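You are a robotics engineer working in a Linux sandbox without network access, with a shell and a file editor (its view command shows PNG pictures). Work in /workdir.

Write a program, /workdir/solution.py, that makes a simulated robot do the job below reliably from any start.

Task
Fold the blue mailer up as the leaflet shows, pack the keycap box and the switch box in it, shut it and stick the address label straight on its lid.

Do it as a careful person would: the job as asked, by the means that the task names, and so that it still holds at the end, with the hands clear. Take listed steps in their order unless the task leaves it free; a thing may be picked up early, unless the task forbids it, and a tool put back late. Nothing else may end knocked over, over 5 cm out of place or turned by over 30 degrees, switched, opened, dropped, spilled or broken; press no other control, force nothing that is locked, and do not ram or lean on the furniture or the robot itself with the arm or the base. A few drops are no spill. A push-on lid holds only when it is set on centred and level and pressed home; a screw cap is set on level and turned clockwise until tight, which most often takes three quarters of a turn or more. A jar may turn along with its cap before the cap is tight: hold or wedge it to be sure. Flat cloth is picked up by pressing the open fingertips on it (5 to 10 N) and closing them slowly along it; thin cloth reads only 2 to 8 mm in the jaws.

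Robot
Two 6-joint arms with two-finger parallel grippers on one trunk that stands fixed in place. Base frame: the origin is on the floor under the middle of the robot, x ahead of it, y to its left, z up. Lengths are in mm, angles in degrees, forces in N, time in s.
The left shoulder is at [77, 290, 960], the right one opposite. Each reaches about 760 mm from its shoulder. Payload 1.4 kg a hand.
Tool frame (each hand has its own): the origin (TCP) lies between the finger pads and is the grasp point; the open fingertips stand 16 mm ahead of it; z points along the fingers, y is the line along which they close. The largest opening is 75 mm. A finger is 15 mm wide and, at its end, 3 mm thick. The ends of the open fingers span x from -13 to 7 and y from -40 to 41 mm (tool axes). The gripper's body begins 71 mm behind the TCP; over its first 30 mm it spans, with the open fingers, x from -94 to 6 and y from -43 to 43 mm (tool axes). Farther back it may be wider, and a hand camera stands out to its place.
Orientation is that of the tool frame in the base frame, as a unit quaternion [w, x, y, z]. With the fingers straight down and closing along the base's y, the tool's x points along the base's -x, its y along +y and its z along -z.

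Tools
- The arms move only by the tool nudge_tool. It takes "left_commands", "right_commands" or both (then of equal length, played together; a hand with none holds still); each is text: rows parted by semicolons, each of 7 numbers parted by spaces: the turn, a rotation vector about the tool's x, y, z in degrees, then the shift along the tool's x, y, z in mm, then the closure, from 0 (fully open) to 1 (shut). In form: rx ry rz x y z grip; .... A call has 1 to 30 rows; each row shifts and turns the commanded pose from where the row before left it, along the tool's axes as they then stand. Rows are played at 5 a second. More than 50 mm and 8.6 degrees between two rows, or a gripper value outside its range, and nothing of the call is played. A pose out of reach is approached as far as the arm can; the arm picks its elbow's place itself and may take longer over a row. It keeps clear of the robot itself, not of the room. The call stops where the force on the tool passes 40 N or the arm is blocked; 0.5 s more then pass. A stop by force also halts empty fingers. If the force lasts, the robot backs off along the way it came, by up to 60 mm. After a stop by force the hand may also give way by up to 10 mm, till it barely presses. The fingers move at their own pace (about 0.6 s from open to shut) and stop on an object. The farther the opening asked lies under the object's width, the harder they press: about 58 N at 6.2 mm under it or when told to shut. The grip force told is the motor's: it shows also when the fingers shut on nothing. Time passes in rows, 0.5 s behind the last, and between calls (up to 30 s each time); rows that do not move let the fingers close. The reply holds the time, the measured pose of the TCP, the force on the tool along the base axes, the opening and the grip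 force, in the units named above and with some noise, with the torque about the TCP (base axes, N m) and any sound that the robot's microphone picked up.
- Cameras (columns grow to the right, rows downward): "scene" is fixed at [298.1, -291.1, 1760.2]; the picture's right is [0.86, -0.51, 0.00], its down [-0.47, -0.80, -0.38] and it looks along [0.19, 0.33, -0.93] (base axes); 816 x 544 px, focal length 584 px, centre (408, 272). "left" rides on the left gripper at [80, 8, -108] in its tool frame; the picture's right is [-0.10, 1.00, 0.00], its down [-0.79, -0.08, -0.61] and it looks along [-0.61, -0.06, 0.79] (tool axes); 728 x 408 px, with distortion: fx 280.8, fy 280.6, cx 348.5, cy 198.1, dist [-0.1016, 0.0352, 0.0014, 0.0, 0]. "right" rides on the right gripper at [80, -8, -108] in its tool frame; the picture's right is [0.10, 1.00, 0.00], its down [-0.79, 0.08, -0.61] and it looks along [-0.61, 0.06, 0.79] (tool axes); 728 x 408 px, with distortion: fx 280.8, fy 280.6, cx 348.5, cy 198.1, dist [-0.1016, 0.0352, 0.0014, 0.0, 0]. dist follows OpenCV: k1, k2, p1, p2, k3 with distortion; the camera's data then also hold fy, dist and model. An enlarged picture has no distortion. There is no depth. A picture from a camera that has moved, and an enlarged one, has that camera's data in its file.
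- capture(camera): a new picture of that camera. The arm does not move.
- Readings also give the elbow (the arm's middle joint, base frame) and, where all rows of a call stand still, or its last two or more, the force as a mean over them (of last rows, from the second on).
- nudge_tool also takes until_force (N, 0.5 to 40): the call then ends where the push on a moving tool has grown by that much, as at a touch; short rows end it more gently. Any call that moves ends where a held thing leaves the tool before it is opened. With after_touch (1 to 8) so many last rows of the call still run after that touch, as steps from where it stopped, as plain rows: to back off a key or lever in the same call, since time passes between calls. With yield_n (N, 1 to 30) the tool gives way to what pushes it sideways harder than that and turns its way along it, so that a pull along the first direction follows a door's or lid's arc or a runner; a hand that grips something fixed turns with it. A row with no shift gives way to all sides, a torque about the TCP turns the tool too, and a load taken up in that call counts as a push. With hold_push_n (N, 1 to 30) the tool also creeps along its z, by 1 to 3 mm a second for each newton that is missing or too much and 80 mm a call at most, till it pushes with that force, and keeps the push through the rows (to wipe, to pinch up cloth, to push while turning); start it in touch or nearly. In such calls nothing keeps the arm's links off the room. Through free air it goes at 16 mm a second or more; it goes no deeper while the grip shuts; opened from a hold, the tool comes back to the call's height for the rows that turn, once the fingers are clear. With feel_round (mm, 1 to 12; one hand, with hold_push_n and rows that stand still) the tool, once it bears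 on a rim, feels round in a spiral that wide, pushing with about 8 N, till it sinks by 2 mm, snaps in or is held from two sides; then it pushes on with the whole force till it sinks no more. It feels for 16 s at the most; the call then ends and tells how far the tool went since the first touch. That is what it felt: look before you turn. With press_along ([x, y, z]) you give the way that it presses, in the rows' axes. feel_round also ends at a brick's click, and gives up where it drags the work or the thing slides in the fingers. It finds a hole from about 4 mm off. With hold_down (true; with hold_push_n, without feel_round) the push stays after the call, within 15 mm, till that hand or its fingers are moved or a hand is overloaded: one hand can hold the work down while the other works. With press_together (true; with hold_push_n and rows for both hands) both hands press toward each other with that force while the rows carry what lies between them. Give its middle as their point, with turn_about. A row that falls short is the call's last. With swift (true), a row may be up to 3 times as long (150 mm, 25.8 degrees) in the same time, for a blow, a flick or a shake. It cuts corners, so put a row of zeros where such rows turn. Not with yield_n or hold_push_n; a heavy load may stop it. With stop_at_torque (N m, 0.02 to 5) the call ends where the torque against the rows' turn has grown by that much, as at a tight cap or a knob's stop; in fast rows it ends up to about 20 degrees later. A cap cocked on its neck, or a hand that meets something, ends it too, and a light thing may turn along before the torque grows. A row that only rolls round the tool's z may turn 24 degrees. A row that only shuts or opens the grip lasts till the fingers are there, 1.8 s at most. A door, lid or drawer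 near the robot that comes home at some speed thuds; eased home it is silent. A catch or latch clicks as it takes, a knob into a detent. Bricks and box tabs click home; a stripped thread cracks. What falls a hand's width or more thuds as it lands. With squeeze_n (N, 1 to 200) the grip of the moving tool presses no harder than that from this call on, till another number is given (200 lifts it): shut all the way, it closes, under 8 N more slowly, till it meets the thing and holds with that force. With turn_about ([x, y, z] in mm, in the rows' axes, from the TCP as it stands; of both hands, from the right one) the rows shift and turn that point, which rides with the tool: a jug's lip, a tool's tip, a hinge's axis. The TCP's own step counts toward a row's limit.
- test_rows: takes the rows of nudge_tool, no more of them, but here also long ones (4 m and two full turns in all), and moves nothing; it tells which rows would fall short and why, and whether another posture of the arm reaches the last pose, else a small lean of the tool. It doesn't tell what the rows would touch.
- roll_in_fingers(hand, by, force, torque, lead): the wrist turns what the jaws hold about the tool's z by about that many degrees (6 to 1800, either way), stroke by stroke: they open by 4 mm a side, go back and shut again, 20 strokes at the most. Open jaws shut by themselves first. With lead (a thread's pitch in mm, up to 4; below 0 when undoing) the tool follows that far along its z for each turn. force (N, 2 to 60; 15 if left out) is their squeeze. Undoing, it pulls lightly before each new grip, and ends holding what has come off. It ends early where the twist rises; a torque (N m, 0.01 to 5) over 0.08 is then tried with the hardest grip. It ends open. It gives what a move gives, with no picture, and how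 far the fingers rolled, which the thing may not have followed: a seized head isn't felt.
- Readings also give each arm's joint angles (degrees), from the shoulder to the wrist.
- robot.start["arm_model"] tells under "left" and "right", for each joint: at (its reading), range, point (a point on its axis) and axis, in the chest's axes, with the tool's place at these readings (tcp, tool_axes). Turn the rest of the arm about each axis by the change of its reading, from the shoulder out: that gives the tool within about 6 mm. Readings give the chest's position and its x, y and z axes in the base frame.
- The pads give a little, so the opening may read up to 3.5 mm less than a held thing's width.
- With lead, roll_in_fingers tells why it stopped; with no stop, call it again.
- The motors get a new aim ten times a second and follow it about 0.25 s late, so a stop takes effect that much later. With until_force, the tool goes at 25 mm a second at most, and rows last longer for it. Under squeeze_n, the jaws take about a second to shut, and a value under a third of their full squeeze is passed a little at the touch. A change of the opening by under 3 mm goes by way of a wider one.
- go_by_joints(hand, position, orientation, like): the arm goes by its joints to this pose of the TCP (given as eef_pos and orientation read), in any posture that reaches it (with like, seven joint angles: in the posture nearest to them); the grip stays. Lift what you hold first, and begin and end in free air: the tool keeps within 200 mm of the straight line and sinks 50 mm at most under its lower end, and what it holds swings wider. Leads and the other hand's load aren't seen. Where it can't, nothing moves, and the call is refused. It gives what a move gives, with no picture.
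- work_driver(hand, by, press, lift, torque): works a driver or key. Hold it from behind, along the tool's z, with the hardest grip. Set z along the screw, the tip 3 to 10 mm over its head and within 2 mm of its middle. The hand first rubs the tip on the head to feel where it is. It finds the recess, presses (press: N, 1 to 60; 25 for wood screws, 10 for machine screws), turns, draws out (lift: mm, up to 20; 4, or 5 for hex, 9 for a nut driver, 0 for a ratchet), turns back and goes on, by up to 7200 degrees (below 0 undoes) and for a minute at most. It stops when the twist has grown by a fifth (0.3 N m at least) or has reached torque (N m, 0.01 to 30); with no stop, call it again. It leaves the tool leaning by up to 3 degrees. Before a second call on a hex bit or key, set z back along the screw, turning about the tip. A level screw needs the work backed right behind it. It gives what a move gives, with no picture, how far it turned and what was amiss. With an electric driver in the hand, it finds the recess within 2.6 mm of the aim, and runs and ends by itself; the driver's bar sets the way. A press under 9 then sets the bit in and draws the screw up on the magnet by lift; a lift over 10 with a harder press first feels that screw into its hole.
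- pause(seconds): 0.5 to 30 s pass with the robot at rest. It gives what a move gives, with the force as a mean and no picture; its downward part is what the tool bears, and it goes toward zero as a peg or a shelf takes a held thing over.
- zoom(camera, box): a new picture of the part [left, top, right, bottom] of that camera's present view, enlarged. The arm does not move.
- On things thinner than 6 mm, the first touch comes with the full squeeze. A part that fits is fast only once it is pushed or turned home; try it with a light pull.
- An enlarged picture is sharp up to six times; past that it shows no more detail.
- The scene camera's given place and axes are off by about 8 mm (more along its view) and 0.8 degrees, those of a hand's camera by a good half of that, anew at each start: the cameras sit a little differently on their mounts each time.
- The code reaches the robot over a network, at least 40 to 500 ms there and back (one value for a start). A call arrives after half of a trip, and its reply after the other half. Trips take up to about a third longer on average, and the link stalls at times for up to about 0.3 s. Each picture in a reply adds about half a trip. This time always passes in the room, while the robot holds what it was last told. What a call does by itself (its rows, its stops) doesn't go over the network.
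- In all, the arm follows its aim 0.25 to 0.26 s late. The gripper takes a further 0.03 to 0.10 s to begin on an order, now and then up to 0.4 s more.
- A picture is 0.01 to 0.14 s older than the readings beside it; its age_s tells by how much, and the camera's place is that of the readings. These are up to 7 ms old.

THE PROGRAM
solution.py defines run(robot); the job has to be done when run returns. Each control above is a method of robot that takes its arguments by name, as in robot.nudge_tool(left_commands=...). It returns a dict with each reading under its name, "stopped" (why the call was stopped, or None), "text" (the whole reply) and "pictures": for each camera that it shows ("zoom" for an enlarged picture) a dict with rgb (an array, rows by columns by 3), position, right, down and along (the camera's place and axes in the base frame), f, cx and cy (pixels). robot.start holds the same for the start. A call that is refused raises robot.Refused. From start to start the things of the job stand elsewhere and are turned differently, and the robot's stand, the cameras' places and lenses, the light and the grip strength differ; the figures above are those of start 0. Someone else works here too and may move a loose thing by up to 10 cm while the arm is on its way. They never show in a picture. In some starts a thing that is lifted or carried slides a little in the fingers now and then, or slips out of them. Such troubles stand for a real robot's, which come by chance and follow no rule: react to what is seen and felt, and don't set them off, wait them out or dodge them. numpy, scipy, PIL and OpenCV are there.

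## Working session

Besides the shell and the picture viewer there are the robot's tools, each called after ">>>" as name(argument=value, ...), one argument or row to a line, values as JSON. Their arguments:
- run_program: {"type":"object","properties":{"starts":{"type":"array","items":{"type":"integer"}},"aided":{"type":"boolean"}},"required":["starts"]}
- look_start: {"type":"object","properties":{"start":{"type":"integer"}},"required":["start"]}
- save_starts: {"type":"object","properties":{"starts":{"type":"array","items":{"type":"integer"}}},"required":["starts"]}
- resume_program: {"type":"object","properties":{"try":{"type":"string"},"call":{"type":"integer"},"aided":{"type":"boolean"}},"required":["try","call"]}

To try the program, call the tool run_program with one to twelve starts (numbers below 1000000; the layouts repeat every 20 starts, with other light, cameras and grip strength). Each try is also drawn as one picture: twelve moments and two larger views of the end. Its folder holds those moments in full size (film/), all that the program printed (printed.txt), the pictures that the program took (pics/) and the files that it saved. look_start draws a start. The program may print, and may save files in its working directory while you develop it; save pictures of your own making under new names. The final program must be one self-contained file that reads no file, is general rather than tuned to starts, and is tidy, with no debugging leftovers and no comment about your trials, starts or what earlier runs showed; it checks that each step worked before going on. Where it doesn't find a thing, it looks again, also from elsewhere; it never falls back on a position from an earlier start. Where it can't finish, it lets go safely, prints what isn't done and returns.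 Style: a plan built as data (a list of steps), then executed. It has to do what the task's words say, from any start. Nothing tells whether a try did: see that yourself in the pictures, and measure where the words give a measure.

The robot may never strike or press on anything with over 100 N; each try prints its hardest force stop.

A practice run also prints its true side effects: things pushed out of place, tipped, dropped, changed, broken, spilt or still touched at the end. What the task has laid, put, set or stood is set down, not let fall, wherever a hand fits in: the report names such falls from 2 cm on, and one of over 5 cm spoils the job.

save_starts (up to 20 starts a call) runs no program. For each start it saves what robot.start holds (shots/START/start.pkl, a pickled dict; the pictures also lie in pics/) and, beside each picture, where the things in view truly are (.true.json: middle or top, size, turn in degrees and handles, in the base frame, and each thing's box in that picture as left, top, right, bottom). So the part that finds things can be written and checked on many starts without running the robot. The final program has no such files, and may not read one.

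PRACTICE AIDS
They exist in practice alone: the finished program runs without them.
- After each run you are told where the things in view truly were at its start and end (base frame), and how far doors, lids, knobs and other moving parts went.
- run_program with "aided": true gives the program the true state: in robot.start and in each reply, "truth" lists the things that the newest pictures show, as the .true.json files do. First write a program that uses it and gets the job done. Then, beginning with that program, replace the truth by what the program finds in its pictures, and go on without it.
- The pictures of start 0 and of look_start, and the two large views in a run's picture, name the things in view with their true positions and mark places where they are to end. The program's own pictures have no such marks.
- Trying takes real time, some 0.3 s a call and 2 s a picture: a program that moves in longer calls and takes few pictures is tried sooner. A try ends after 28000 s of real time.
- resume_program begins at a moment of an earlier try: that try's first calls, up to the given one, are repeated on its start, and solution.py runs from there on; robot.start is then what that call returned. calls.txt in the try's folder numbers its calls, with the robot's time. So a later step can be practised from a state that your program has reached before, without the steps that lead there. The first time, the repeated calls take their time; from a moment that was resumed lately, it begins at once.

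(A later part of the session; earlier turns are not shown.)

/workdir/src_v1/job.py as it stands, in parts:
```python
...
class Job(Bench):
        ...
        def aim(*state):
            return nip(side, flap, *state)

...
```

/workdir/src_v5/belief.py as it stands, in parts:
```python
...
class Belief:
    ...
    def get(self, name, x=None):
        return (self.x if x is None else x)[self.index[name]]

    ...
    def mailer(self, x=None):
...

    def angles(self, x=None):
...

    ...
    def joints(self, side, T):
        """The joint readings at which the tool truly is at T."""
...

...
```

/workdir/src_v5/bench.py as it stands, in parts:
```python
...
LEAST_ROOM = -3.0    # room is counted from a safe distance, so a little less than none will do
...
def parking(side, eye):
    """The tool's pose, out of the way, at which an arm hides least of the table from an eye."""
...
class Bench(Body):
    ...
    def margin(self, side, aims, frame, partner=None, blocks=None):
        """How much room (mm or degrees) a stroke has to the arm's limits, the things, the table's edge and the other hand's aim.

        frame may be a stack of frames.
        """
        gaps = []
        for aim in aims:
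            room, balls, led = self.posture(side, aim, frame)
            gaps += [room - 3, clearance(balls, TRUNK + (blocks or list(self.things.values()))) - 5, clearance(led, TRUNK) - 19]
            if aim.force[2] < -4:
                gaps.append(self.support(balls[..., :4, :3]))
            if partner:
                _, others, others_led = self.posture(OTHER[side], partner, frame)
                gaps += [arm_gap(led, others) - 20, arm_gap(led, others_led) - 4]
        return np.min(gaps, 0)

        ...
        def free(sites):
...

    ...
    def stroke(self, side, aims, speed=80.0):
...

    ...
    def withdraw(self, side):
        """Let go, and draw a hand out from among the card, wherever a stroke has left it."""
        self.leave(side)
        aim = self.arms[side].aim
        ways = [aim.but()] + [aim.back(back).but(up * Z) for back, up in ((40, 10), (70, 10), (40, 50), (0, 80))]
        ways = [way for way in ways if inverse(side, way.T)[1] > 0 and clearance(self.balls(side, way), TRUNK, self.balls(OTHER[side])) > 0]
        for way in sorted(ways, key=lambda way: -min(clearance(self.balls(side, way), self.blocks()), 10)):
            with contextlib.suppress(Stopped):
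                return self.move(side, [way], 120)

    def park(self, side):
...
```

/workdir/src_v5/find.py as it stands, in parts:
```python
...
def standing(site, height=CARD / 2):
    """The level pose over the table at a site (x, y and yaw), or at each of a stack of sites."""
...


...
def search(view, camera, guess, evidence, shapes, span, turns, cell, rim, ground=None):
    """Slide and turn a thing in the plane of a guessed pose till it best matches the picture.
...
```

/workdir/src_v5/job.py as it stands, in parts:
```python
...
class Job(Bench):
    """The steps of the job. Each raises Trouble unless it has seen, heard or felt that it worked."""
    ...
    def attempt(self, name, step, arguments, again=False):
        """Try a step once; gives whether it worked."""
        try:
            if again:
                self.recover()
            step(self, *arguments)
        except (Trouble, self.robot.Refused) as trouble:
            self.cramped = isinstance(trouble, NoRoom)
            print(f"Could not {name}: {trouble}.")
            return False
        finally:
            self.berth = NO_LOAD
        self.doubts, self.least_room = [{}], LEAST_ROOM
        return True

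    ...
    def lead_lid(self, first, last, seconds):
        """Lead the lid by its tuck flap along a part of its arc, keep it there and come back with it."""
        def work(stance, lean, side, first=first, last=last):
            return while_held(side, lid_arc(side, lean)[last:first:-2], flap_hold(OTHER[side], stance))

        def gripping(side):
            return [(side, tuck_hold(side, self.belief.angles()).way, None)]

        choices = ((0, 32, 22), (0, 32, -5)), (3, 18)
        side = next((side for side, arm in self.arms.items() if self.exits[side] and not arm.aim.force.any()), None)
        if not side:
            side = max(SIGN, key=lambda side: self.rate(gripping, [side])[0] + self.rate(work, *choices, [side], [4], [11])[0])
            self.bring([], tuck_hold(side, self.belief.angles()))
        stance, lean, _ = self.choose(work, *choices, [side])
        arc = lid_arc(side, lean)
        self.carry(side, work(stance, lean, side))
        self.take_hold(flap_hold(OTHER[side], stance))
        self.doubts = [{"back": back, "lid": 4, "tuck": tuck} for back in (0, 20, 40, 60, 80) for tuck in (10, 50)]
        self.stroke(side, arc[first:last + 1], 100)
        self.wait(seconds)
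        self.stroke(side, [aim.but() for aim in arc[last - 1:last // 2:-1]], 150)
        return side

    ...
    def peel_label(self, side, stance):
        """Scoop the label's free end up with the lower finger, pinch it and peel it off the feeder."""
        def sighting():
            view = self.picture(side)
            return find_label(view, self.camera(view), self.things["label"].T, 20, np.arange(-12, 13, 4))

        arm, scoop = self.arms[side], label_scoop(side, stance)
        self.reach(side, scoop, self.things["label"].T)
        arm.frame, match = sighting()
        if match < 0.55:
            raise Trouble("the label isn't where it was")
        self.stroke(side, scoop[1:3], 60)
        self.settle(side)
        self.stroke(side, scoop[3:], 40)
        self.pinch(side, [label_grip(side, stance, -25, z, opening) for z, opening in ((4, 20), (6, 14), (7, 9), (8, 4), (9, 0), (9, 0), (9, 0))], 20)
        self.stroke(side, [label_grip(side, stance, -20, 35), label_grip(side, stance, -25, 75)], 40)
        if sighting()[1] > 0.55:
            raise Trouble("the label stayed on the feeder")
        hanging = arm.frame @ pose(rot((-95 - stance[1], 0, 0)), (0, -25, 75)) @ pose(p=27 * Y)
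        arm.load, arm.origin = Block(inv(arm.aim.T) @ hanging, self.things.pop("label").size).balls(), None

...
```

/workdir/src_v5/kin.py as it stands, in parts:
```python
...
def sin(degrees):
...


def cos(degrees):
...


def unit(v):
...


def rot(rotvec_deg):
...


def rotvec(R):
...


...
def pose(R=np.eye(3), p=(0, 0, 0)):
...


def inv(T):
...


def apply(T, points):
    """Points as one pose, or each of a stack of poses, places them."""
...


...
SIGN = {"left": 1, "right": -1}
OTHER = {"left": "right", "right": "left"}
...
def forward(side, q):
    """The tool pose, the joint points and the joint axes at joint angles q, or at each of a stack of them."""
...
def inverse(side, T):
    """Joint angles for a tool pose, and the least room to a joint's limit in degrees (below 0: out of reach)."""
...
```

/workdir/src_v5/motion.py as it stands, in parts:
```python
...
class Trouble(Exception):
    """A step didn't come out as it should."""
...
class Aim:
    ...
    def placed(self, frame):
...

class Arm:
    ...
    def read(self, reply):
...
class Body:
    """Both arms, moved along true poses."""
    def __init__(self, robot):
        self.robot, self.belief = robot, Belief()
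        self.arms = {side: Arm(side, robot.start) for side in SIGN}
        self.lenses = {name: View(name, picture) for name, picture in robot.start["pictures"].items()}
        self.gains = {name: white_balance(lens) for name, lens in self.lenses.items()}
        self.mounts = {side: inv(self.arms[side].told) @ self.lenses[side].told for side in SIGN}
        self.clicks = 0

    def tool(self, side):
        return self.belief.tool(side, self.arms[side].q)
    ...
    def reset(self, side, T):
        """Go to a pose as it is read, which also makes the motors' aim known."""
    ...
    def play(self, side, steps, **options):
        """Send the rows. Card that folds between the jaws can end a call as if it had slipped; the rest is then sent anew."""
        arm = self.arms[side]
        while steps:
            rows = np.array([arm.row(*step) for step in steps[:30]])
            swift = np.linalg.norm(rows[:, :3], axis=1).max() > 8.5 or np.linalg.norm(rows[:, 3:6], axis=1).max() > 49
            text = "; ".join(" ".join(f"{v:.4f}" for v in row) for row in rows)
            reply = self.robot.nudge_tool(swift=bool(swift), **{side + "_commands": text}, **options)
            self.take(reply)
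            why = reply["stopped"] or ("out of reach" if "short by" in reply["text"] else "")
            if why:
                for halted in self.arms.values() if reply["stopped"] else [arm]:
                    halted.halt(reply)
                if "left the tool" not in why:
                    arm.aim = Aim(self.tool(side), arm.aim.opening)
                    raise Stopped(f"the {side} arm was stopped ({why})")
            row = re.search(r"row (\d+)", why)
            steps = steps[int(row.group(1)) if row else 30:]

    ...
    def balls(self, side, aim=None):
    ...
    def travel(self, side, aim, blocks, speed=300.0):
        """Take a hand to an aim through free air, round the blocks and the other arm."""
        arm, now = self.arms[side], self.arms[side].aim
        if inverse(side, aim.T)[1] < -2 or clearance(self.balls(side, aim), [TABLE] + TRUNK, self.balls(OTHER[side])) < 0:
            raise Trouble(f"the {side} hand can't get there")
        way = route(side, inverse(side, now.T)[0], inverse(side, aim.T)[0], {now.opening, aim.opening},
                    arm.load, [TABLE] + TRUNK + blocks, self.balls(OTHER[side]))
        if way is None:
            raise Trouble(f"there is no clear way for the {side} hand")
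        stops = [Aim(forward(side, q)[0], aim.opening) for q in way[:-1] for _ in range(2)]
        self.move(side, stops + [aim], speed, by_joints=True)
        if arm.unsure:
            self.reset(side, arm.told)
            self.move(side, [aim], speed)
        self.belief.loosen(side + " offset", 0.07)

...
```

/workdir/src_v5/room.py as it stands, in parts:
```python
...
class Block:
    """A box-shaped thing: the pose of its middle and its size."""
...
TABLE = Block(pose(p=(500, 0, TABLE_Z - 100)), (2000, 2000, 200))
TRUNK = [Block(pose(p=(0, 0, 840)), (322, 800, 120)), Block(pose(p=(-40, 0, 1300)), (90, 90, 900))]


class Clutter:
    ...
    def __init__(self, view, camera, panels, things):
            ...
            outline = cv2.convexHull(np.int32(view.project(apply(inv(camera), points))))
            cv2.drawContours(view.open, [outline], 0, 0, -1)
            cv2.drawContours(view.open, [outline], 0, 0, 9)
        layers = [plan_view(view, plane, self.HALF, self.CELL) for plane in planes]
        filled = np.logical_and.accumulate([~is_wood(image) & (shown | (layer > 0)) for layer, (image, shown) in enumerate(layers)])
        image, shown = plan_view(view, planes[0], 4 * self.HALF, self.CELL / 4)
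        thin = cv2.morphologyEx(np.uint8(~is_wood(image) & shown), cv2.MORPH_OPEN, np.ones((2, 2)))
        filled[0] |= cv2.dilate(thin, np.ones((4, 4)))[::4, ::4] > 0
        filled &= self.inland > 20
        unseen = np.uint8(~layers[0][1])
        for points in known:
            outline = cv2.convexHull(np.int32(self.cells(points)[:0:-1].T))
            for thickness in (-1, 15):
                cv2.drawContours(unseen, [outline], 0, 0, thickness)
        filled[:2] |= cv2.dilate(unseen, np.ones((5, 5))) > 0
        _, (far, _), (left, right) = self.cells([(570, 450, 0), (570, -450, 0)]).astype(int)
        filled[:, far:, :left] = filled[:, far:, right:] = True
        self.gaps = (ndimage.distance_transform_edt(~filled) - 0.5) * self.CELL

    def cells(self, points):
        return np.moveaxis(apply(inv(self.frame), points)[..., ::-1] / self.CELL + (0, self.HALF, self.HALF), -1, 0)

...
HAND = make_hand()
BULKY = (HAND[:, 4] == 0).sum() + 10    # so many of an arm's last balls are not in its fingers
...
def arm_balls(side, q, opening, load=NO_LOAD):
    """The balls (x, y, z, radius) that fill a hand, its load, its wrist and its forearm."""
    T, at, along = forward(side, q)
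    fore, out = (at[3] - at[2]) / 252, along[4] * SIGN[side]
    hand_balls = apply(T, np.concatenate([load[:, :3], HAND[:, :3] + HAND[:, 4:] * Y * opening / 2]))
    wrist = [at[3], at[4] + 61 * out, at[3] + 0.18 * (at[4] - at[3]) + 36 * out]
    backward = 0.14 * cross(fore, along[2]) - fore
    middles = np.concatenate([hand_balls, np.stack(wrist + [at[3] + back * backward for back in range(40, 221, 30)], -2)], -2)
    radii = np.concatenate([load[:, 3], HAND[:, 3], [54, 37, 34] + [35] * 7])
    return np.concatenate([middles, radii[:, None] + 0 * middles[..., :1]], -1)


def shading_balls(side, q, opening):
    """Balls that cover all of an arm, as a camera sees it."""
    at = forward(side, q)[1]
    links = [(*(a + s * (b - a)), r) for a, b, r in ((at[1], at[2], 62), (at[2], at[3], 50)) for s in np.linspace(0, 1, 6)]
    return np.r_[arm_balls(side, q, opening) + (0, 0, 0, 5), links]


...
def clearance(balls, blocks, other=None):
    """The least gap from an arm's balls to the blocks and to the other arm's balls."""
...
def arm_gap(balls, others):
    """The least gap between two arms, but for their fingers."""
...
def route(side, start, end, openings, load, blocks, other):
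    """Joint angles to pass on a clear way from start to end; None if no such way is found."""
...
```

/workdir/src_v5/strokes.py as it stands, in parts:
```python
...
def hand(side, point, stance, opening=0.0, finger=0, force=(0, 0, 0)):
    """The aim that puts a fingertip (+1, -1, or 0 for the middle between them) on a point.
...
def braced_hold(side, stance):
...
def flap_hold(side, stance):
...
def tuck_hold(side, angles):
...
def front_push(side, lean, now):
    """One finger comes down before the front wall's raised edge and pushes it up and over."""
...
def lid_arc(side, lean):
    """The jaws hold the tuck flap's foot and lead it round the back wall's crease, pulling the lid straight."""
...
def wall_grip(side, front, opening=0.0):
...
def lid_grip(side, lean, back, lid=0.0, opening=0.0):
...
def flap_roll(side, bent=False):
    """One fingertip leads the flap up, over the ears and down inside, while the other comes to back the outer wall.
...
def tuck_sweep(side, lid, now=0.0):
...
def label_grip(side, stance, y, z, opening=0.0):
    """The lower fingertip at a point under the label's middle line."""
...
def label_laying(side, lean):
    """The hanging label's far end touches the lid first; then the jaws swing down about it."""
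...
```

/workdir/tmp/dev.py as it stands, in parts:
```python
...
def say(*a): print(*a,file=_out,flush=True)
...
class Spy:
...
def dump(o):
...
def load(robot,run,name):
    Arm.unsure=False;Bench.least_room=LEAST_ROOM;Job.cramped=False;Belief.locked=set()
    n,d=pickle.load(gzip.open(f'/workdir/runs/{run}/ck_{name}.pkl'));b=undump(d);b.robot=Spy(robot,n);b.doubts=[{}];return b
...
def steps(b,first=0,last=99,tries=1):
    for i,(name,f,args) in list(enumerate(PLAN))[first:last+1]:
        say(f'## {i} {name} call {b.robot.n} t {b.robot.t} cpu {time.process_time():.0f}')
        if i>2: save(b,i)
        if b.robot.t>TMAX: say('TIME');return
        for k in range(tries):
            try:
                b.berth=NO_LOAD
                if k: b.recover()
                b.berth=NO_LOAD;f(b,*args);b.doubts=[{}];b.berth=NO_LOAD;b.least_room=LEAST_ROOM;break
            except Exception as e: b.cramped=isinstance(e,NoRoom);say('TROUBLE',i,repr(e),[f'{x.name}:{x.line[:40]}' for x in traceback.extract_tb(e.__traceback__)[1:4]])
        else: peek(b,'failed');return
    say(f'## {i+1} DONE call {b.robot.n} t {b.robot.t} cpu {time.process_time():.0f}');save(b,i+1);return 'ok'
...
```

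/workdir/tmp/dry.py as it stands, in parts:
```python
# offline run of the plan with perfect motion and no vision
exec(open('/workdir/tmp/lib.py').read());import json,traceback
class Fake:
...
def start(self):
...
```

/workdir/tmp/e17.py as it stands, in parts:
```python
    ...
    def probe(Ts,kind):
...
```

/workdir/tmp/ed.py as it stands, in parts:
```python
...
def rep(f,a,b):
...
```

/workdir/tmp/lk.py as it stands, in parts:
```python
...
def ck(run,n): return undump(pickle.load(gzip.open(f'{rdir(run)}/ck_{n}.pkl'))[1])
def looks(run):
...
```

```bash
cd /workdir && cat > tmp/r.py <<'E'
def run(robot):
    b=Job(Spy(robot));rng=np.random.default_rng(1);data=[]
    for s in SIGN: b.reset(s,b.parking[s])
    def row(A,B_):
        D=inv(A)@B_;return ' '.join(f'{v:.4f}' for v in [*rotvec(D[:3,:3]),*D[:3,3],1.0])
    def some(side):
        return [flap_hold(side,(0,32,22)).aim,flap_hold(side,(0,32,-5)).aim,braced_hold(side,(15,48,5)).aim,braced_hold(side,(0,36,-5)).aim,wall_grip(side,88),lid_grip(side,57,85),lid_grip(side,-48,85)]
    def more(side):
        return lid_arc(side,3)[7:]+lid_arc(side,18)[7:]+front_push(side,16,12)[1::3]+front_push(side,28,12)[1::3]+some(side)+flap_roll(side)[::3]+tuck_sweep(side,16)[::2]+label_laying(side,10)[-1:]
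    for s in SIGN: b.robot.nudge_tool(**{s+'_commands':'0 0 0 0 0 0 1'})
    for k in range(14):
        o='left' if k<7 else 'right';s=OTHER[o]
        b.reset(s,b.parking[s])
        while True:
            F=standing((rng.uniform(350,430),rng.uniform(-20,20)+40*SIGN[o],rng.uniform(-125,-55)),130)
            T=F@some(o)[k%7].T;q,m=inverse(o,T)
            if m>8 and clearance(arm_balls(o,q,0),TRUNK)>40: break
        try:
            b.reset(o,T);S=standing((330,230*SIGN[s],-90),230)@hand(s,(0,0,0),(45,0,10)).T;b.reset(s,S)
        except Exception as e: say('refused',e);continue
        qo=b.arms[o].q;others=arm_balls(o,qo,0);n=0
        for _ in range(3000):
            A=more(s);T=pose(p=rng.normal(size=3)*35)@F@A[rng.integers(len(A))].T@pose(rot(rng.normal(size=3)*6))
            d=unit(rng.normal(size=3)*(.4,.2,.3)+(0,-SIGN[s],-.1))
            P=np.array([pose(p=d*t)@T for t in np.arange(-150,200,2.5)]);Q,M=inverse(s,P);Bl=arm_balls(s,Q,0)
            g=clearance(Bl,[],others)+10
            if g[0]<60 or g.min()>0: continue
            i=np.argmax(g<55)
            if i+29>len(P) or M[i:i+29].min()<5 or g[i:i+29].min()>3 or clearance(Bl[i:i+29],TRUNK).min()<35: continue
            rows=[row(b.arms[s].told,P[i])]+[row(P[j],P[j+1]) for j in range(i,i+28)]
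            r=b.robot.test_rows(**{s+'_commands':'; '.join(rows)})
            data.append((s,qo,inverse(o,b.arms[o].told)[0],Q[i:i+29],r['text']));n+=1
            if len(data)<4: say(r['text'][:500])
            if n>=35: break
        pickle.dump(data,open('probe.pkl','wb'))
    say(len(data))
E
./mk tmp/r.py
```

```text
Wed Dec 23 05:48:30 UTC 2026
```

>>> run_program(
  starts=[0],
  aided=true,
)

```text
start 0: the program ran to its end; ended at 186 s after 536 calls; force stops 0; side effects: none; picture: runs/130_start0/film.png
truly, at the start (base frame, mm): blue mailer middle [442.0, 79.0, 741.0], turned -122.0 degrees; keycap box middle [621.0, 276.0, 748.0], turned -135.0 degrees; blue mailer inside top [445.0, 77.0, 743.0], turned -122.0 degrees; switch box middle [464.0, -206.0, 748.0], turned -98.0 degrees; address label middle [580.0, -156.0, 815.0], turned -110.0 degrees; blue mailer front wall middle [375.0, 122.0, 741.0], turned to 0.0 degrees (shut 90.0, open 0.0); blue mailer right front ear middle [323.0, 38.0, 741.0], turned to -0.0 degrees (shut 90.0, open 0.0); blue mailer left front ear middle [429.0, 204.0, 741.0], turned to -0.0 degrees (shut 90.0, open 0.0); blue mailer right outer wall middle [383.0, -13.0, 741.0], turned to -0.0 degrees (shut 90.0, open 0.0); blue mailer left outer wall middle [500.0, 171.0, 741.0], turned to -0.0 degrees (shut 90.0, open 0.0); blue mailer right wall top middle [366.0, -39.0, 741.0], turned to -0.0 degrees (shut 90.0, open 0.0); blue mailer left wall top middle [517.0, 198.0, 741.0], turned to -0.0 degrees (shut 90.0, open 0.0); blue mailer right inner wall middle [349.0, -66.0, 741.0], turned to -0.0 degrees (shut 90.0, open 0.0); blue mailer back wall middle [508.0, 37.0, 741.0], turned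 to -0.0 degrees (shut 90.0, open 0.0); blue mailer left inner wall middle [534.0, 224.0, 741.0], turned to -0.0 degrees (shut 90.0, open 0.0); blue mailer right back ear middle [454.0, -46.0, 741.0], turned to 0.0 degrees (shut 90.0, open 0.0)
truly, at the end (base frame, mm): blue mailer middle [442.0, 79.0, 741.0], turned -122.0 degrees; keycap box middle [621.0, 276.0, 748.0], turned -135.0 degrees; blue mailer inside top [445.0, 77.0, 743.0], turned -122.0 degrees; switch box middle [464.0, -206.0, 748.0], turned -98.0 degrees; address label middle [580.0, -156.0, 815.0], turned -110.0 degrees; blue mailer right back ear middle [454.0, -46.0, 741.0], turned to 0.0 degrees (shut 90.0, open 0.0); blue mailer left front ear middle [429.0, 204.0, 741.0], turned to -0.0 degrees (shut 90.0, open 0.0); blue mailer right lid wing middle [526.0, -80.0, 741.0], turned to 0.0 degrees (shut 90.0, open 0.0); blue mailer front wall middle [375.0, 122.0, 741.0], turned to 0.0 degrees (shut 90.0, open 0.0); blue mailer right wall top middle [366.0, -39.0, 741.0], turned to -0.0 degrees (shut 90.0, open 0.0); blue mailer right outer wall middle [383.0, -13.0, 741.0], turned to -0.0 degrees (shut 90.0, open 0.0); blue mailer right inner wall middle [349.0, -66.0, 741.0], turned to -0.0 degrees (shut 90.0, open 0.0); label feeder middle [620.0, -170.0, 777.0], turned -110.0 degrees; blue mailer back wall middle [508.0, 37.0, 741.0], turned to -0.0 degrees (shut 90.0, open 0.0); blue mailer lid middle [574.0, -5.0, 741.0], turned to -0.0 degrees (shut 90.0, open 0.0); blue mailer left outer wall middle [500.0, 171.0, 741.0], turned to -0.0 degrees (shut 90.0, open 0.0)
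truly, parts that move: blue mailer front wall turns from 90 (shut) to 0 (open) degrees: 0 at the start, 0 to 0 on the way, 0 at the end; blue mailer right front ear turns from 90 (shut) to 0 (open) degrees: -0 at the start, -0 to -0 on the way, -0 at the end; blue mailer left front ear turns from 90 (shut) to 0 (open) degrees: -0 at the start, -0 to -0 on the way, -0 at the end; blue mailer right outer wall turns from 90 (shut) to 0 (open) degrees: -0 at the start, -0 to -0 on the way, -0 at the end; blue mailer left outer wall turns from 90 (shut) to 0 (open) degrees: -0 at the start, -0 to -0 on the way, -0 at the end; blue mailer right wall top turns from 90 (shut) to 0 (open) degrees: -0 at the start, -0 to -0 on the way, -0 at the end; blue mailer left wall top turns from 90 (shut) to 0 (open) degrees: -0 at the start, -0 to -0 on the way, -0 at the end; blue mailer right inner wall turns from 90 (shut) to 0 (open) degrees: -0 at the start, -0 to -0 on the way, -0 at the end
```

```bash
cd /workdir; grep -v RESET runs/130_start0/log.txt | cut -c1-600
```

```text
every row is in reach
every row is in reach
every row is in reach
490
```

```bash
cd /workdir && cat > tmp/pr.py <<'E'
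exec(open('/workdir/tmp/lib.py').read())
D=pickle.load(open('runs/130_start0/probe.pkl','rb'))
print(collections.Counter(re.sub(r'[\d.]+(, \d+)*','N',d[4])[:110] for d in D).most_common(4))
print([d[4][:400] for d in D if 'other' in d[4]][:2])
names=['fing']*(len(HAND)-BULKY+10-10)+['froot']*10+['body']*24+['stalk']*3+['cam']+['motor']*3+['w3','w4','w5']+['fore']*7
R=collections.defaultdict(list);free=collections.defaultdict(list)
for s,qo,qt,Q,t in D:
    m=re.search(r'row (\d+)',t);i=int(m.group(1))-1 if m else 28
    if i==0: continue
    a,b=arm_balls(s,Q[i],0),arm_balls(OTHER[s],qo,0);G=cdist(a[:,:3],b[:,:3])-a[:,3:]-b[:,3]
    n=len(names)-BULKY;G2=G[n:,n:];u,v=np.unravel_index(G2.argmin(),G2.shape)
    (R if m else free)['-'.join(sorted((names[n+u],names[n+v])))].append(round(G2.min()))
for k,v in R.items(): print(k,sorted(v))
print('free')
for k,v in free.items(): print(k,sorted(v)[:14])
E
python3 tmp/pr.py
```

```text
[('every row is in reach', 368), ('right hand would fall short: row N (row N: the arm would meet the other arm; short by N mm and N degrees; no c', 63), ('left hand would fall short: row N (row N: the arm would meet the other arm; short by N mm and N degrees; no cl', 59)]
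['right hand would fall short: row 5, 6, 7, 8, 9, 10, 11, 12, 13, 14, 15, 16, 17, 18, 19, 20, 21, 22, 23, 24, 25, 26, 27, 28, 29 (row 5: the arm would meet the other arm; short by 5.0 mm and 0.0 degrees; no clear posture reaches the last pose from here; it does with the tool turned by [12.0, -6.0, 7.0] degrees about the base axes)', 'right hand would fall short: row 13, 14, 15, 16, 17, 18, 19, 20, 21, 22, 23, 24, 25, 26, 27, 28, 29 (row 13: the arm would meet the other arm; short by 5.0 mm and 0.0 degrees; no clear posture reaches the last pose from here; it does with the tool turned by [14.0, -5.0, 2.0] degrees about the base axes)']
fore-w4 [-11, -8, -8, -5, -5, -2, 1, 3, 7, 11, 13, 17, 19, 21, 24, 25, 26, 28, 30, 31, 31, 32, 32, 33, 34, 34, 35, 35, 36, 36, 37, 38, 38, 38, 39, 39, 40, 40, 40, 40, 40, 41, 41, 42, 42, 42, 44, 44, 44, 45, 47, 48, 50, 50, 51, 52, 52, 56]
body-fore [1, 2, 8, 10, 26, 38, 40]
body-cam [18, 29, 41]
body-w5 [1, 3, 20]
body-w4 [-10, -5, -4, -4, -3, -2, -1, 0, 0, 1, 4, 5, 5, 6, 6, 6, 7, 9, 9, 10, 10, 52, 54, 60, 62, 69]
body-w3 [-7, -6, -6, -6, -5, -2, -1, 3, 4, 4]
w3-w4 [-12, -1, 0, 0, 1]
body-body [-3, 1]
cam-w4 [-13, -11, -5, -3]
w4-w4 [6]
w4-w5 [-6]
free
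body-cam [-15, -13, -13, -12, -10, -10, -10, -10, -8, -8, -8, -8, -8, -7]
body-body [-15, -13, -12, -12, -12, -11, -11, -11, -11, -11, -10, -10, -10, -9]
body-w4 [-7, -7, -6, -5, -5, -4, -4, -3, -3, -1, -1, -1, -1, 0]
w3-w4 [1, 2, 2, 4, 18]
body-w3 [-6, -2, -1, 0, 0, 1, 2, 3, 4, 4, 6, 7, 7, 8]
fore-w4 [-5, -1, 0, 1, 3, 7, 10, 12, 20, 32, 59]
body-stalk [-1]
body-fore [-10, 60]
cam-w4 [-6, -4, 2, 4, 7, 7, 17, 18, 24, 31, 34, 42, 42, 44]
body-motor [19]
cam-w3 [48]
```

```bash
cd /workdir && cat > tmp/pr2.py <<'E'
exec(open('/workdir/tmp/lib.py').read())
D=pickle.load(open('runs/130_start0/probe.pkl','rb'))
def segs(s,q):
    T,at,al=forward(s,q);L=lambda a,b:np.linspace(a,b,40)
    return dict(up=L(at[1],at[2]),fore=L(at[2],at[3]),wr=L(at[3],at[4]),mot=L(at[4],apply(T,(-44,0,-100))),hand=L(at[4],T[:3,3]),h3=L(at[3],T[:3,3]))
def dist(s,q,qo):
    A,B=segs(s,q),segs(OTHER[s],qo);return {a+'-'+b:cdist(A[a],B[b]).min() for a in A for b in B}
hit=[];free=[]
for s,qo,qt,Q,t in D:
    m=re.search(r'row (\d+)',t);i=int(m.group(1))-1 if m else 31
    if i<3: continue
    if m: hit.append(dist(s,Q[i-2],qo))
    free+=[dist(s,Q[j],qo) for j in range(i-3,-1,-5)]
K=list(free[0]);F=np.array([[f[k] for k in K] for f in free]);H=np.array([[f[k] for k in K] for f in hit]);lo=F.min(0)
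for j,k in enumerate(K):
    n=(H[:,j]<lo[j]+5).sum()
    if n: print(k,round(lo[j]),n,np.sort(H[:,j])[:min(n+2,12)].round())
print(len(H),np.sort((H-lo).min(1)).round())
E
python3 tmp/pr2.py
```

```text
up-fore 300 1 [301. 317. 368.]
up-wr 293 1 [296. 315. 367.]
up-mot 286 1 [291. 315. 369.]
up-hand 294 1 [297. 318. 336.]
up-h3 291 1 [294. 314. 336.]
fore-wr 154 2 [152. 153. 160. 178.]
fore-mot 121 2 [119. 119. 154. 160.]
fore-hand 102 1 [103. 124. 130.]
fore-h3 102 1 [103. 124. 130.]
wr-up 138 3 [140. 140. 143. 146. 146.]
wr-fore 117 2 [118. 119. 122. 122.]
wr-mot 112 1 [112. 117. 135.]
mot-up 125 2 [124. 128. 134. 140.]
hand-up 142 5 [140. 140. 140. 141. 146. 147. 147.]
h3-fore 98 1 [101. 105. 112.]
114 [-2. -2. -2. -2. -1. -1.  1.  1.  2.  4.  4.  5.  6.  6.  6.  6.  8.  8.  8.  9. 10. 11. 13. 13. 13. 13. 13. 13. 14. 14. 14. 14. 14. 15. 15. 15. 16. 17. 17. 18. 18. 18. 18. 19. 19. 19. 19. 20. 20.
 21. 22. 22. 22. 22. 23. 24. 24. 25. 25. 26. 26. 27. 27. 28. 28. 28. 29. 29. 29. 29. 29. 30. 30. 31. 31. 31. 31. 32. 32. 33. 34. 35. 35. 35. 35. 36. 36. 36. 36. 37. 37. 37. 38. 38. 38. 38. 38. 39.
 39. 39. 40. 40. 41. 41. 41. 43. 43. 44. 46. 46. 47. 48. 48. 60.]
```

```bash
cd /workdir && cat > tmp/pr3.py <<'E'
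exec(open('/workdir/tmp/lib.py').read())
D=pickle.load(open('runs/130_start0/probe.pkl','rb'))
names=['fing']*(len(HAND)-BULKY)+['froot']*10+['body']*24+['stalk']*3+['cam']+['motor']*3+['w3','w4','w5']+[f'f{i}' for i in range(7)]
out=[]
for k,(s,qo,qt,Q,t) in enumerate(D):
    m=re.search(r'row (\d+)',t);i=int(m.group(1))-1 if m else 28
    if i<3 or not m: continue
    i-=2;arms=[(s,Q[i]),(OTHER[s],qo)]
    a,b=[arm_balls(*x,0) for x in arms];G=cdist(a[:,:3],b[:,:3])-a[:,3:]-b[:,3]
    n=len(names)-BULKY;G2=G[n:,n:];u,v=np.add(np.unravel_index(G2.argmin(),G2.shape),n)
    up=[]
    for x,y in((0,b),(1,a)):
        at=forward(*arms[x])[1];up.append((cdist(np.linspace(at[1],at[2],20),y[n:,:3])-y[n:,3]).min())
    out.append((round(G2.min()),k//35,names[u],names[v],round(G.min()),np.round(up).astype(int).tolist()))
for o in sorted(out)[::-1][:60:2]: print(o)
E
python3 tmp/pr3.py; python3 -c "
import pickle;d=pickle.load(open('/workdir/shots/0/start.pkl','rb'));print(d['arm_model']['left'])"
```

```text
(73, 13, 'w4', 'body', 1, [352, 304])
(64, 6, 'w4', 'body', 2, [359, 281])
(58, 6, 'w4', 'body', 3, [366, 257])
(51, 2, 'w4', 'f6', 51, [417, 88])
(48, 6, 'w4', 'f6', 48, [423, 88])
(48, 0, 'w4', 'f5', 48, [411, 106])
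(47, 8, 'w4', 'f6', 35, [428, 76])
(46, 12, 'w4', 'f6', 46, [414, 62])
(45, 6, 'w4', 'f6', 45, [418, 83])
(45, 2, 'w4', 'f4', 45, [397, 96])
(44, 8, 'w4', 'f5', 44, [405, 82])
(43, 8, 'w4', 'f6', 43, [387, 61])
(43, 2, 'w4', 'f6', 43, [410, 81])
(43, 2, 'body', 'f5', 43, [424, 81])
(42, 8, 'w4', 'f5', 41, [406, 95])
(41, 8, 'w4', 'f6', 41, [391, 54])
(40, 6, 'w4', 'f6', 40, [416, 74])
(39, 8, 'w4', 'f4', 33, [396, 89])
(38, 12, 'w4', 'f4', 38, [405, 102])
(36, 12, 'w4', 'f6', 36, [404, 65])
(36, 2, 'w4', 'f4', 36, [374, 108])
(33, 2, 'w4', 'f4', 33, [384, 103])
(30, 10, 'w4', 'f4', 23, [384, 113])
(30, 1, 'body', 'f2', 30, [413, 110])
(25, 9, 'w4', 'f4', 25, [372, 111])
(23, 12, 'w4', 'f4', 23, [371, 74])
(21, 13, 'w4', 'f4', 21, [377, 97])
(16, 3, 'w4', 'f4', 16, [371, 106])
(14, 11, 'body', 'w4', 0, [359, 296])
(13, 12, 'w4', 'body', -2, [362, 280])
{'at': [29.65, 13.5, 0.0, 94.72, 70.58, 89.14, 29.63], 'range': [[-148.0, 173.0], [-88.0, 118.0], [0.0, 0.0], [2.0, 175.0], [-88.0, 88.0], [2.0, 178.0], [-118.0, 118.0]], 'point': [[60.0, 300.0, -40.9], [77.4, 290.1, 0.0], [77.4, 290.1, 0.0], [130.9, 259.6, 256.7], [349.5, 135.2, 237.1], [385.1, 114.9, 164.0], [351.2, 133.6, 127.8]], 'axis': [[0.0, 0.0, -1.0], [0.4948, 0.869, 0.0], [0.0, 0.0, 0.0], [0.4948, 0.869, 0.0], [0.4948, 0.869, 0.0], [0.8688, -0.4946, 0.021], [-0.0108, 0.0234, 0.9997]], 'slides': [False, False, False, False, False, False, False], 'tcp': [308.6, 130.5, -3.6], 'tool_axes': [[-0.9999, 0.0004, -0.0108], [0.0006, 0.9997, -0.0234], [0.0108, -0.0234, -0.9997]]}
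```

```bash
cd /workdir && cat > tmp/pr4.py <<'E'
exec(open('/workdir/tmp/lib.py').read())
D=pickle.load(open('runs/130_start0/probe.pkl','rb'))
names=['fing']*(len(HAND)-BULKY)+['froot']*10+['body']*24+['stalk']*3+['cam']+['motor']*3+['w3','w4','w5']+[f'f{i}' for i in range(7)]
print(len(names),len(HAND)+10,BULKY)
names=['fing']*(HAND[:,4]!=0).sum()+['body']*24+['stalk']*3+['cam']+['motor']*3+['w3','w4','w5']+[f'f{i}' for i in range(7)]
R=collections.defaultdict(list);F=collections.defaultdict(list)
for k,(s,qo,qt,Q,t) in enumerate(D):
    m=re.search(r'row (\d+)',t);i=int(m.group(1))-1 if m else 30
    if i<3: continue
    i-=2;arms=[(s,Q[i]),(OTHER[s],qo)]
    a,b=[arm_balls(*x,0) for x in arms];G=cdist(a[:,:3],b[:,:3])-a[:,3:]-b[:,3]
    u,v=np.unravel_index(G.argmin(),G.shape);(R if m else F)['-'.join(sorted((names[u],names[v])))].append(round(G.min()))
for k in sorted(set(R)|set(F)): print(k,'hit',sorted(R[k]),'free',sorted(F[k])[:9])
E
python3 tmp/pr4.py
```

```text
93 93 41
body-body hit [4] free [-15, -13, -12, -12, -12, -11, -11, -11, -11]
body-cam hit [] free [-15, -13, -13, -12, -10, -10, -10, -10, -8]
body-f1 hit [6, 7] free []
body-f2 hit [30] free [-10]
body-f4 hit [14] free []
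body-f5 hit [43] free []
body-fing hit [2, 47] free [-17, -15, -14, -14, -14, -14, -13, -13, -13]
body-stalk hit [] free [-1]
body-w3 hit [-2, -2, -1, -1, -1, 2, 3, 8, 8] free [-6, -2, -1, 2, 3]
body-w4 hit [-5, -2, 0, 0, 1, 3, 5, 5, 5, 8, 8] free [-7, -6, -5, -5, -4, -4, -3, -3, -1]
body-w5 hit [5] free []
cam-fing hit [-2, 17, 23, 24, 33, 35, 37, 41, 43, 52] free [-16, -15, -15, -15, -15, -15, -14, -14, -14]
cam-w4 hit [-9, -6, -1, 1] free [-6, -4, 2]
f2-w4 hit [-6, 2] free [-5, 0, 3]
f3-fing hit [11] free []
f3-w4 hit [-4, -4, -1, 0, 10] free [1]
f4-w4 hit [7, 16, 18, 21, 23, 25, 29, 30, 33, 36, 36, 38, 39, 43, 45, 45] free []
f5-w4 hit [34, 40, 44, 48, 48] free []
f6-w4 hit [36, 36, 39, 40, 41, 41, 43, 43, 44, 44, 45, 45, 46, 47, 47, 48, 51] free []
fing-fing hit [-5, -3] free [-16, -12, -11, -11, -10, -10, -10, -10, -9]
fing-stalk hit [] free [-3]
fing-w3 hit [6] free []
fing-w4 hit [-2, 0, 1, 1, 2, 2, 3, 3, 3, 3, 5, 5, 5, 6, 9, 12] free [-10, -7, -2, -2, 3]
w3-w4 hit [-7, 3, 3, 5] free [1, 2]
w4-w4 hit [11] free []
w4-w5 hit [-1] free []
```

```bash
cd /workdir && sed -n 531,548p runs/129_start21/calls.txt | tr '\n' ';'; RAW=1 W=520 C=3 python3 tmp/lk.py 129_21:531-552; sed -n 1,75p src/belief.py
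```

```text
531 930.6 s capture;532 932.5 s nudge_tool;533 932.6 s capture;534 937.0 s nudge_tool;535 937.0 s capture;536 939.7 s nudge_tool;537 940.7 s nudge_tool;538 941.9 s nudge_tool;539 944.0 s nudge_tool;540 944.9 s nudge_tool;541 946.5 s nudge_tool;542 949.4 s nudge_tool;543 950.1 s go_by_joints;544 950.9 s nudge_tool;545 951.0 s zoom;546 951.2 s zoom;547 951.5 s capture;548 953.9 s nudge_tool;

# ---------------------------------------------------------------- what is known of the robot and the mailer

LINK_MASSES = (1.2, 0.9, 0.45, 0.4, 0.6)


def gravity_torque(side, q):
    T, at, along = forward(side, q)
    places = np.array([(at[1] + at[2]) / 2, (at[2] + at[3]) / 2, (at[3] + at[4]) / 2, at[4], apply(T, (-44, 0, -90))])
    moments = cross(places - at[:, None], np.outer(LINK_MASSES, -9.81e-3 * Z)) @ along[..., None]
    return np.triu(moments[..., 0], -1).sum(1)


USUAL_TORQUE = gravity_torque("left", (30, 30, 90, 50, 90, 0))


class Belief:
    """A Kalman filter over the errors of the arms and cameras, the mailer's place and its creases' angles."""

    def __init__(self):
        blocks = {"scene": ([0] * 6, [9, 9, 12, 0.8, 0.8, 0.8]), "mailer": ([0] * 3, [30, 30, 6])}
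        blocks.update({name: ([0], [0.05]) for name in CREASES})
        for side in SIGN:
            blocks[side + " offset"] = ([0] * 6, [1.5, 1.5, 1.5, 2, 2, 2])
            blocks[side + " sag"] = ([0, 0.05, 0.25, 0.2, 0, 0], [0.01, 0.1, 0.2, 0.5, 0.5, 0.01])
            blocks[side + " base"] = ([0] * 6, [7, 7, 5, 0.6, 0.6, 0.1])
            blocks[side + " mount"] = ([0] * 6, [3, 3, 4.5, 0.35, 0.35, 0.35])
        ends = np.cumsum([len(mean) for mean, _ in blocks.values()])
        self.index = {name: np.arange(end - len(blocks[name][0]), end) for name, end in zip(blocks, ends)}
        self.x = np.concatenate([mean for mean, _ in blocks.values()]).astype(float)
        self.P = np.diag(np.concatenate([spread for _, spread in blocks.values()]) ** 2)
        self.locked, self.fit = set(), None

    def get(self, name, x=None):
        return (self.x if x is None else x)[self.index[name]]

    def expect(self, name, mean, spread):
        """Forget what was known of a block and put this guess in its place."""
        i = self.index[name]
        self.x[i] = mean
        self.P[i, :] = self.P[:, i] = 0
        self.P[i, i] = np.square(spread)

    def supposing(self, angles):
        """A copy in which some creases have about these angles."""
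        other = copy.deepcopy(self)
        for crease, angle in angles.items():
            other.expect(crease, angle, 7)
        return other

    def lock(self, crease, angle):
        self.expect(crease, angle, 0.05)
        self.locked.add(crease)

    def loosen(self, name, spread):
        if name not in self.locked:
            self.P[self.index[name], self.index[name]] += np.square(spread)

    def spread(self, name):
        return np.sqrt(self.P[self.index[name], self.index[name]])

    def mailer(self, x=None):
        return standing(self.get("mailer", x))

    def angles(self, x=None):
        return {name: self.get(name, x)[0] for name in CREASES}

    def base(self, side, x=None):
        foot = pose(p=FOOT[side])
        return foot @ twist(self.get(side + " base", x)) @ inv(foot)

    def bend(self, side, torque, x=None):
        return self.get(side + " offset", x) + self.get(side + " sag", x) * torque
```

View /workdir/tmp/a.png

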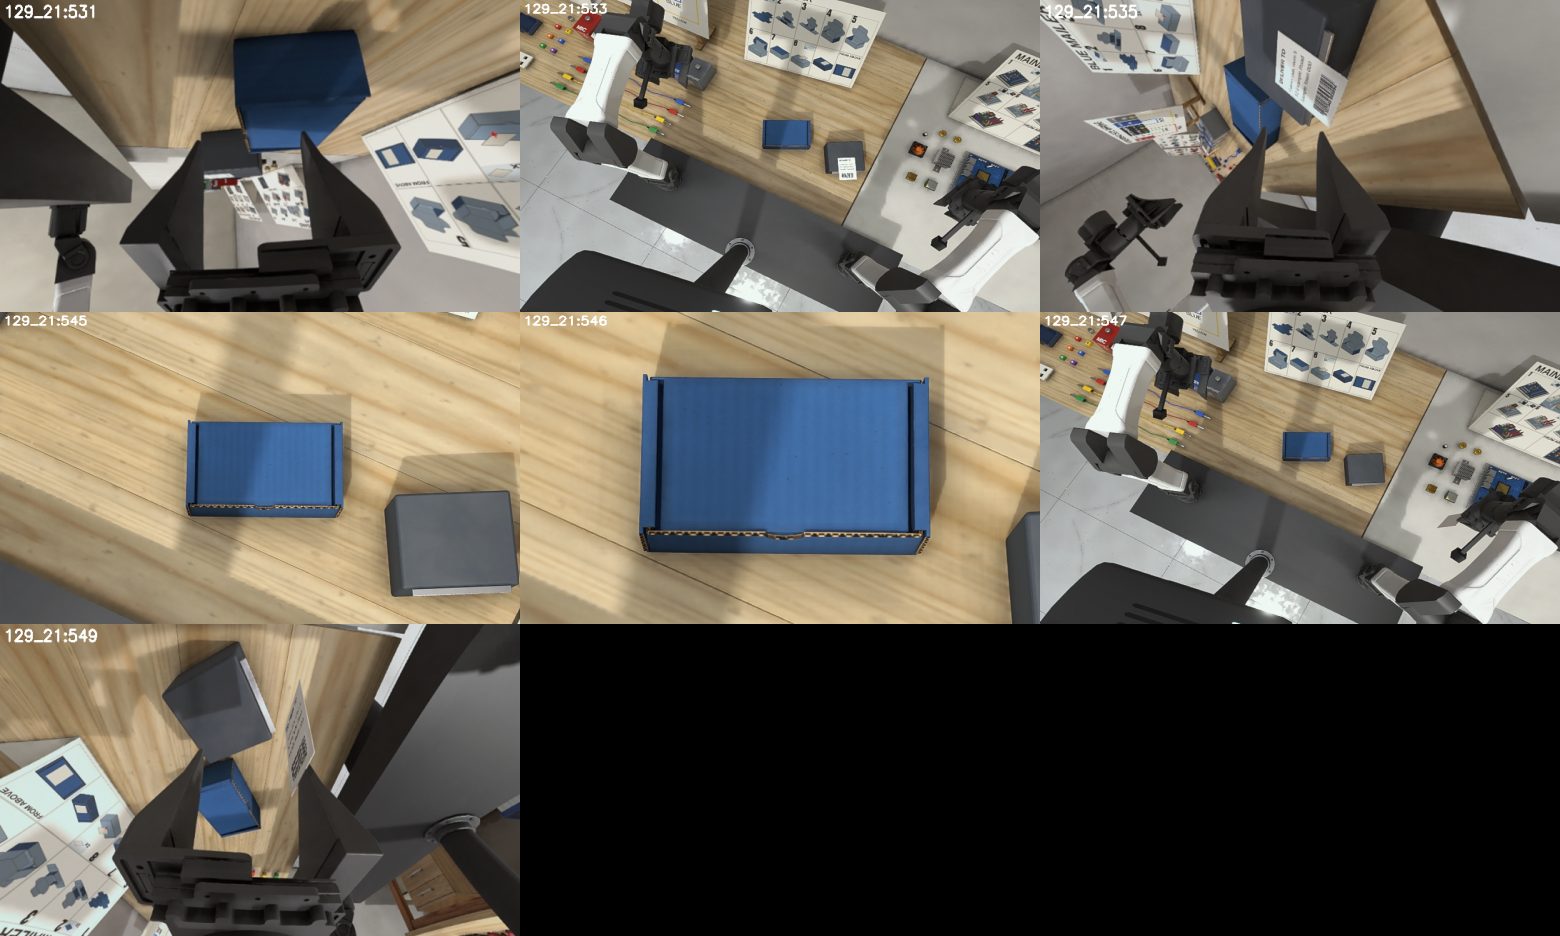

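```bash
cd /workdir && sed -n 75,100p src/belief.py; cat tmp/ed.py; cat > tmp/e.py <<'E'
exec(open('tmp/ed.py').read())
rep('room','''        filled &= self.inland > 20
''','''        filled &= self.inland > 20
        self.lean_leaflet(filled)
''')
rep('room','''    def cells(self, points):''','''    def lean_leaflet(self, filled):
        """The leaflet, the largest thing ahead, leans back from its straight front edge by half its height."""
        blobs = ndimage.label(filled[0])[0]
        rows, columns = np.nonzero(blobs == np.bincount(blobs[:, self.HALF - 25:self.HALF + 25].ravel(), minlength=2)[1:].argmax() + 1)
        if len(rows) > 200:
            depths = [rows * cos(turn) + columns * sin(turn) for turn in range(-40, 41)]
            depth = max((depth - np.percentile(depth, 1) for depth in depths), key=lambda depth: (depth < 1).sum())
            filled[:, rows, columns] &= (np.arange(self.LAYERS)[:, None] <= 2 * depth + 3) | (depth < -1.5)

    def cells(self, points):''')
rep('room','[54, 37, 34] + [35] * 7])','[54, 37, 34] + [35, 35, 38, 45, 68, 72, 72]])')
rep('room','''    return np.r_[arm_balls(side, q, opening) + (0, 0, 0, 5), links]''','''    balls = arm_balls(side, q, opening) + (0, 0, 0, 5)
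    balls[-7:, 3] = 40
    return np.r_[balls, links]''')
rep('room','''TRUNK = [Block(pose(p=(0, 0, 840)), (322, 800, 120)), Block(pose(p=(-40, 0, 1300)), (90, 90, 900))]
''','''TRUNK = [Block(pose(p=(0, 0, 840)), (322, 800, 120)), Block(pose(p=(-40, 0, 1300)), (90, 90, 900))]
''')
rep('motion','''        self.clicks = 0
''','''        self.clicks = 0
        self.shyness = 0.0    # the further room that the arms keep to the robot after one has fallen short
''')
rep('motion','''            if why:
''','''            self.shyness += 5 * ("would meet" in reply["text"])
            if why:
''')
rep('motion','''        arm, now = self.arms[side], self.arms[side].aim
        if inverse(side, aim.T)[1] < -2 or clearance(self.balls(side, aim), [TABLE] + TRUNK, self.balls(OTHER[side])) < 0:
            raise Trouble(f"the {side} hand can't get there")
        way = route(side, inverse(side, now.T)[0], inverse(side, aim.T)[0], {now.opening, aim.opening},
                    arm.load, [TABLE] + TRUNK + blocks, self.balls(OTHER[side]))
''','''        arm, now, other = self.arms[side], self.arms[side].aim, self.balls(OTHER[side])
        room = max(inverse(side, T)[1] for T in (aim.T, forward(side, self.belief.joints(side, aim.T))[0]))
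        if room < -2 or clearance(self.balls(side, aim), [TABLE] + TRUNK, other) < 0:
            raise Trouble(f"the {side} hand can't get there")
        trunk = [Block(block.T, block.size + 2 * (16 + self.shyness)) for block in TRUNK]
        way = route(side, inverse(side, now.T)[0], inverse(side, aim.T)[0], {now.opening, aim.opening},
                    arm.load, [TABLE] + trunk + blocks, other + (0, 0, 0, 6 + self.shyness))
''')
rep('bench','''clearance(led, TRUNK) - 19]''','''clearance(led, TRUNK) - 19 - self.shyness]''')
rep('bench','''arm_gap(led, others) - 20,''','''arm_gap(led, others) - 18 - self.shyness,''')
rep('job','''        self.doubts, self.least_room = [{}], LEAST_ROOM
''','''        self.doubts, self.least_room, self.shyness = [{}], LEAST_ROOM, 0.0
''')
rep('job','''        self.stroke(side, arc[first:last + 1], 100)
''','''        with contextlib.suppress(Stopped):
            self.stroke(side, arc[first:last + 1], 100)
''')
rep('job','''        self.stroke(side, [label_grip(side, stance, -20, 35), label_grip(side, stance, -25, 75)], 40)
''','''        for y, z in ((-20, 35), (-25, 75)):
            with contextlib.suppress(Stopped):
                self.stroke(side, [label_grip(side, stance, y, z)], 40)
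''')
E
python3 tmp/e.py; sed -i 's/b.berth=NO_LOAD;b.least_room=LEAST_ROOM;break/b.berth=NO_LOAD;b.least_room=LEAST_ROOM;b.shyness=0;break/; s/Arm.unsure=False;/Arm.unsure=False;Body.shyness=0;/' tmp/dev.py
cat > tmp/x.py <<'E'
exec(open('/workdir/tmp/lk.py').read());Body.shyness=0
b=ck('129_35',7);E=looks('129_35');v,B=get(E[235]);b.belief=B
h=tuck_hold('right',B.angles());a=h.way[0].placed(B.mailer())
print(inverse('right',a.T),B.joints('right',a.T),b.margin('right',h.way,B.mailer()),clearance(b.balls('right',a),[TABLE]),clearance(b.balls('right',a),TRUNK))
b=ck('129_21',19);a=label_grip('right',(90,-45,20),-23,60).placed(b.things['label'].T);q=b.belief.joints('right',a.T);print(q,forward('right',q)[1],clearance(b.balls('right',a),TRUNK))
E
python3 tmp/x.py
```

```text
    def tool(self, side, q, x=None, torque=None):
        """The true tool pose at the joint readings q."""
        torque = gravity_torque(side, q) if torque is None else torque
        return self.base(side, x) @ forward(side, q + self.bend(side, torque, x))[0]

    def joints(self, side, T):
        """The joint readings at which the tool truly is at T."""
        q = inverse(side, inv(self.base(side)) @ T)[0]
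        return q - self.bend(side, gravity_torque(side, q))

    def camera(self, view):
        """A function from the state to the true pose of the camera that took a picture."""
        name, q = view.name, view.q
        if name == "scene":
            return lambda x=None: view.told @ twist(self.get("scene", x))
        mount, torque = inv(forward(name, q)[0]) @ view.told, gravity_torque(name, q)
        return lambda x=None: self.tool(name, q, x, torque) @ mount @ twist(self.get(name + " mount", x))

    def jacobian(self, measure):
        here = measure(self.x)
        return np.stack([(measure(self.x + 0.01 * e) - here) / 0.01 for e in np.eye(len(self.x))], 1)

    def observe(self, miss, noise):
        """Take in that miss(state) is zero but for noise; False if that is too unlikely."""
        H, off = self.jacobian(miss), miss(self.x)
def sub(f,a,b,new):
    f='/workdir/src/'+f+'.py';s=open(f).read();i=s.index(a);j=s.index(b,i) if b else len(s);open(f,'w').write(s[:i]+new+s[j:])
def rep(f,a,b):
    f='/workdir/src/'+f+'.py';s=open(f).read();assert a in s,a;open(f,'w').write(s.replace(a,b))
(array([ 51.3,  77.8,  13.8,  87.7,  87.1, -76. ]), np.float64(-12.937281563183689)) [ 51.4  68.4  31.9  77.2  85.8 -78.7] 3.8828810122073314 70.24504355970907 104.20501832008122
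[  11.1  -19.3  157.9    5.1   57.1 -107.7] [[  60.  -300.   960. ]
 [  79.6 -296.1  960. ]
 [  -5.9 -313.  1209.2]
 [ 197.2 -273.  1065. ]
 [ 240.1 -264.5 1005.3]
 [ 240.1 -264.5 1005.3]] 53.99328980649524
```

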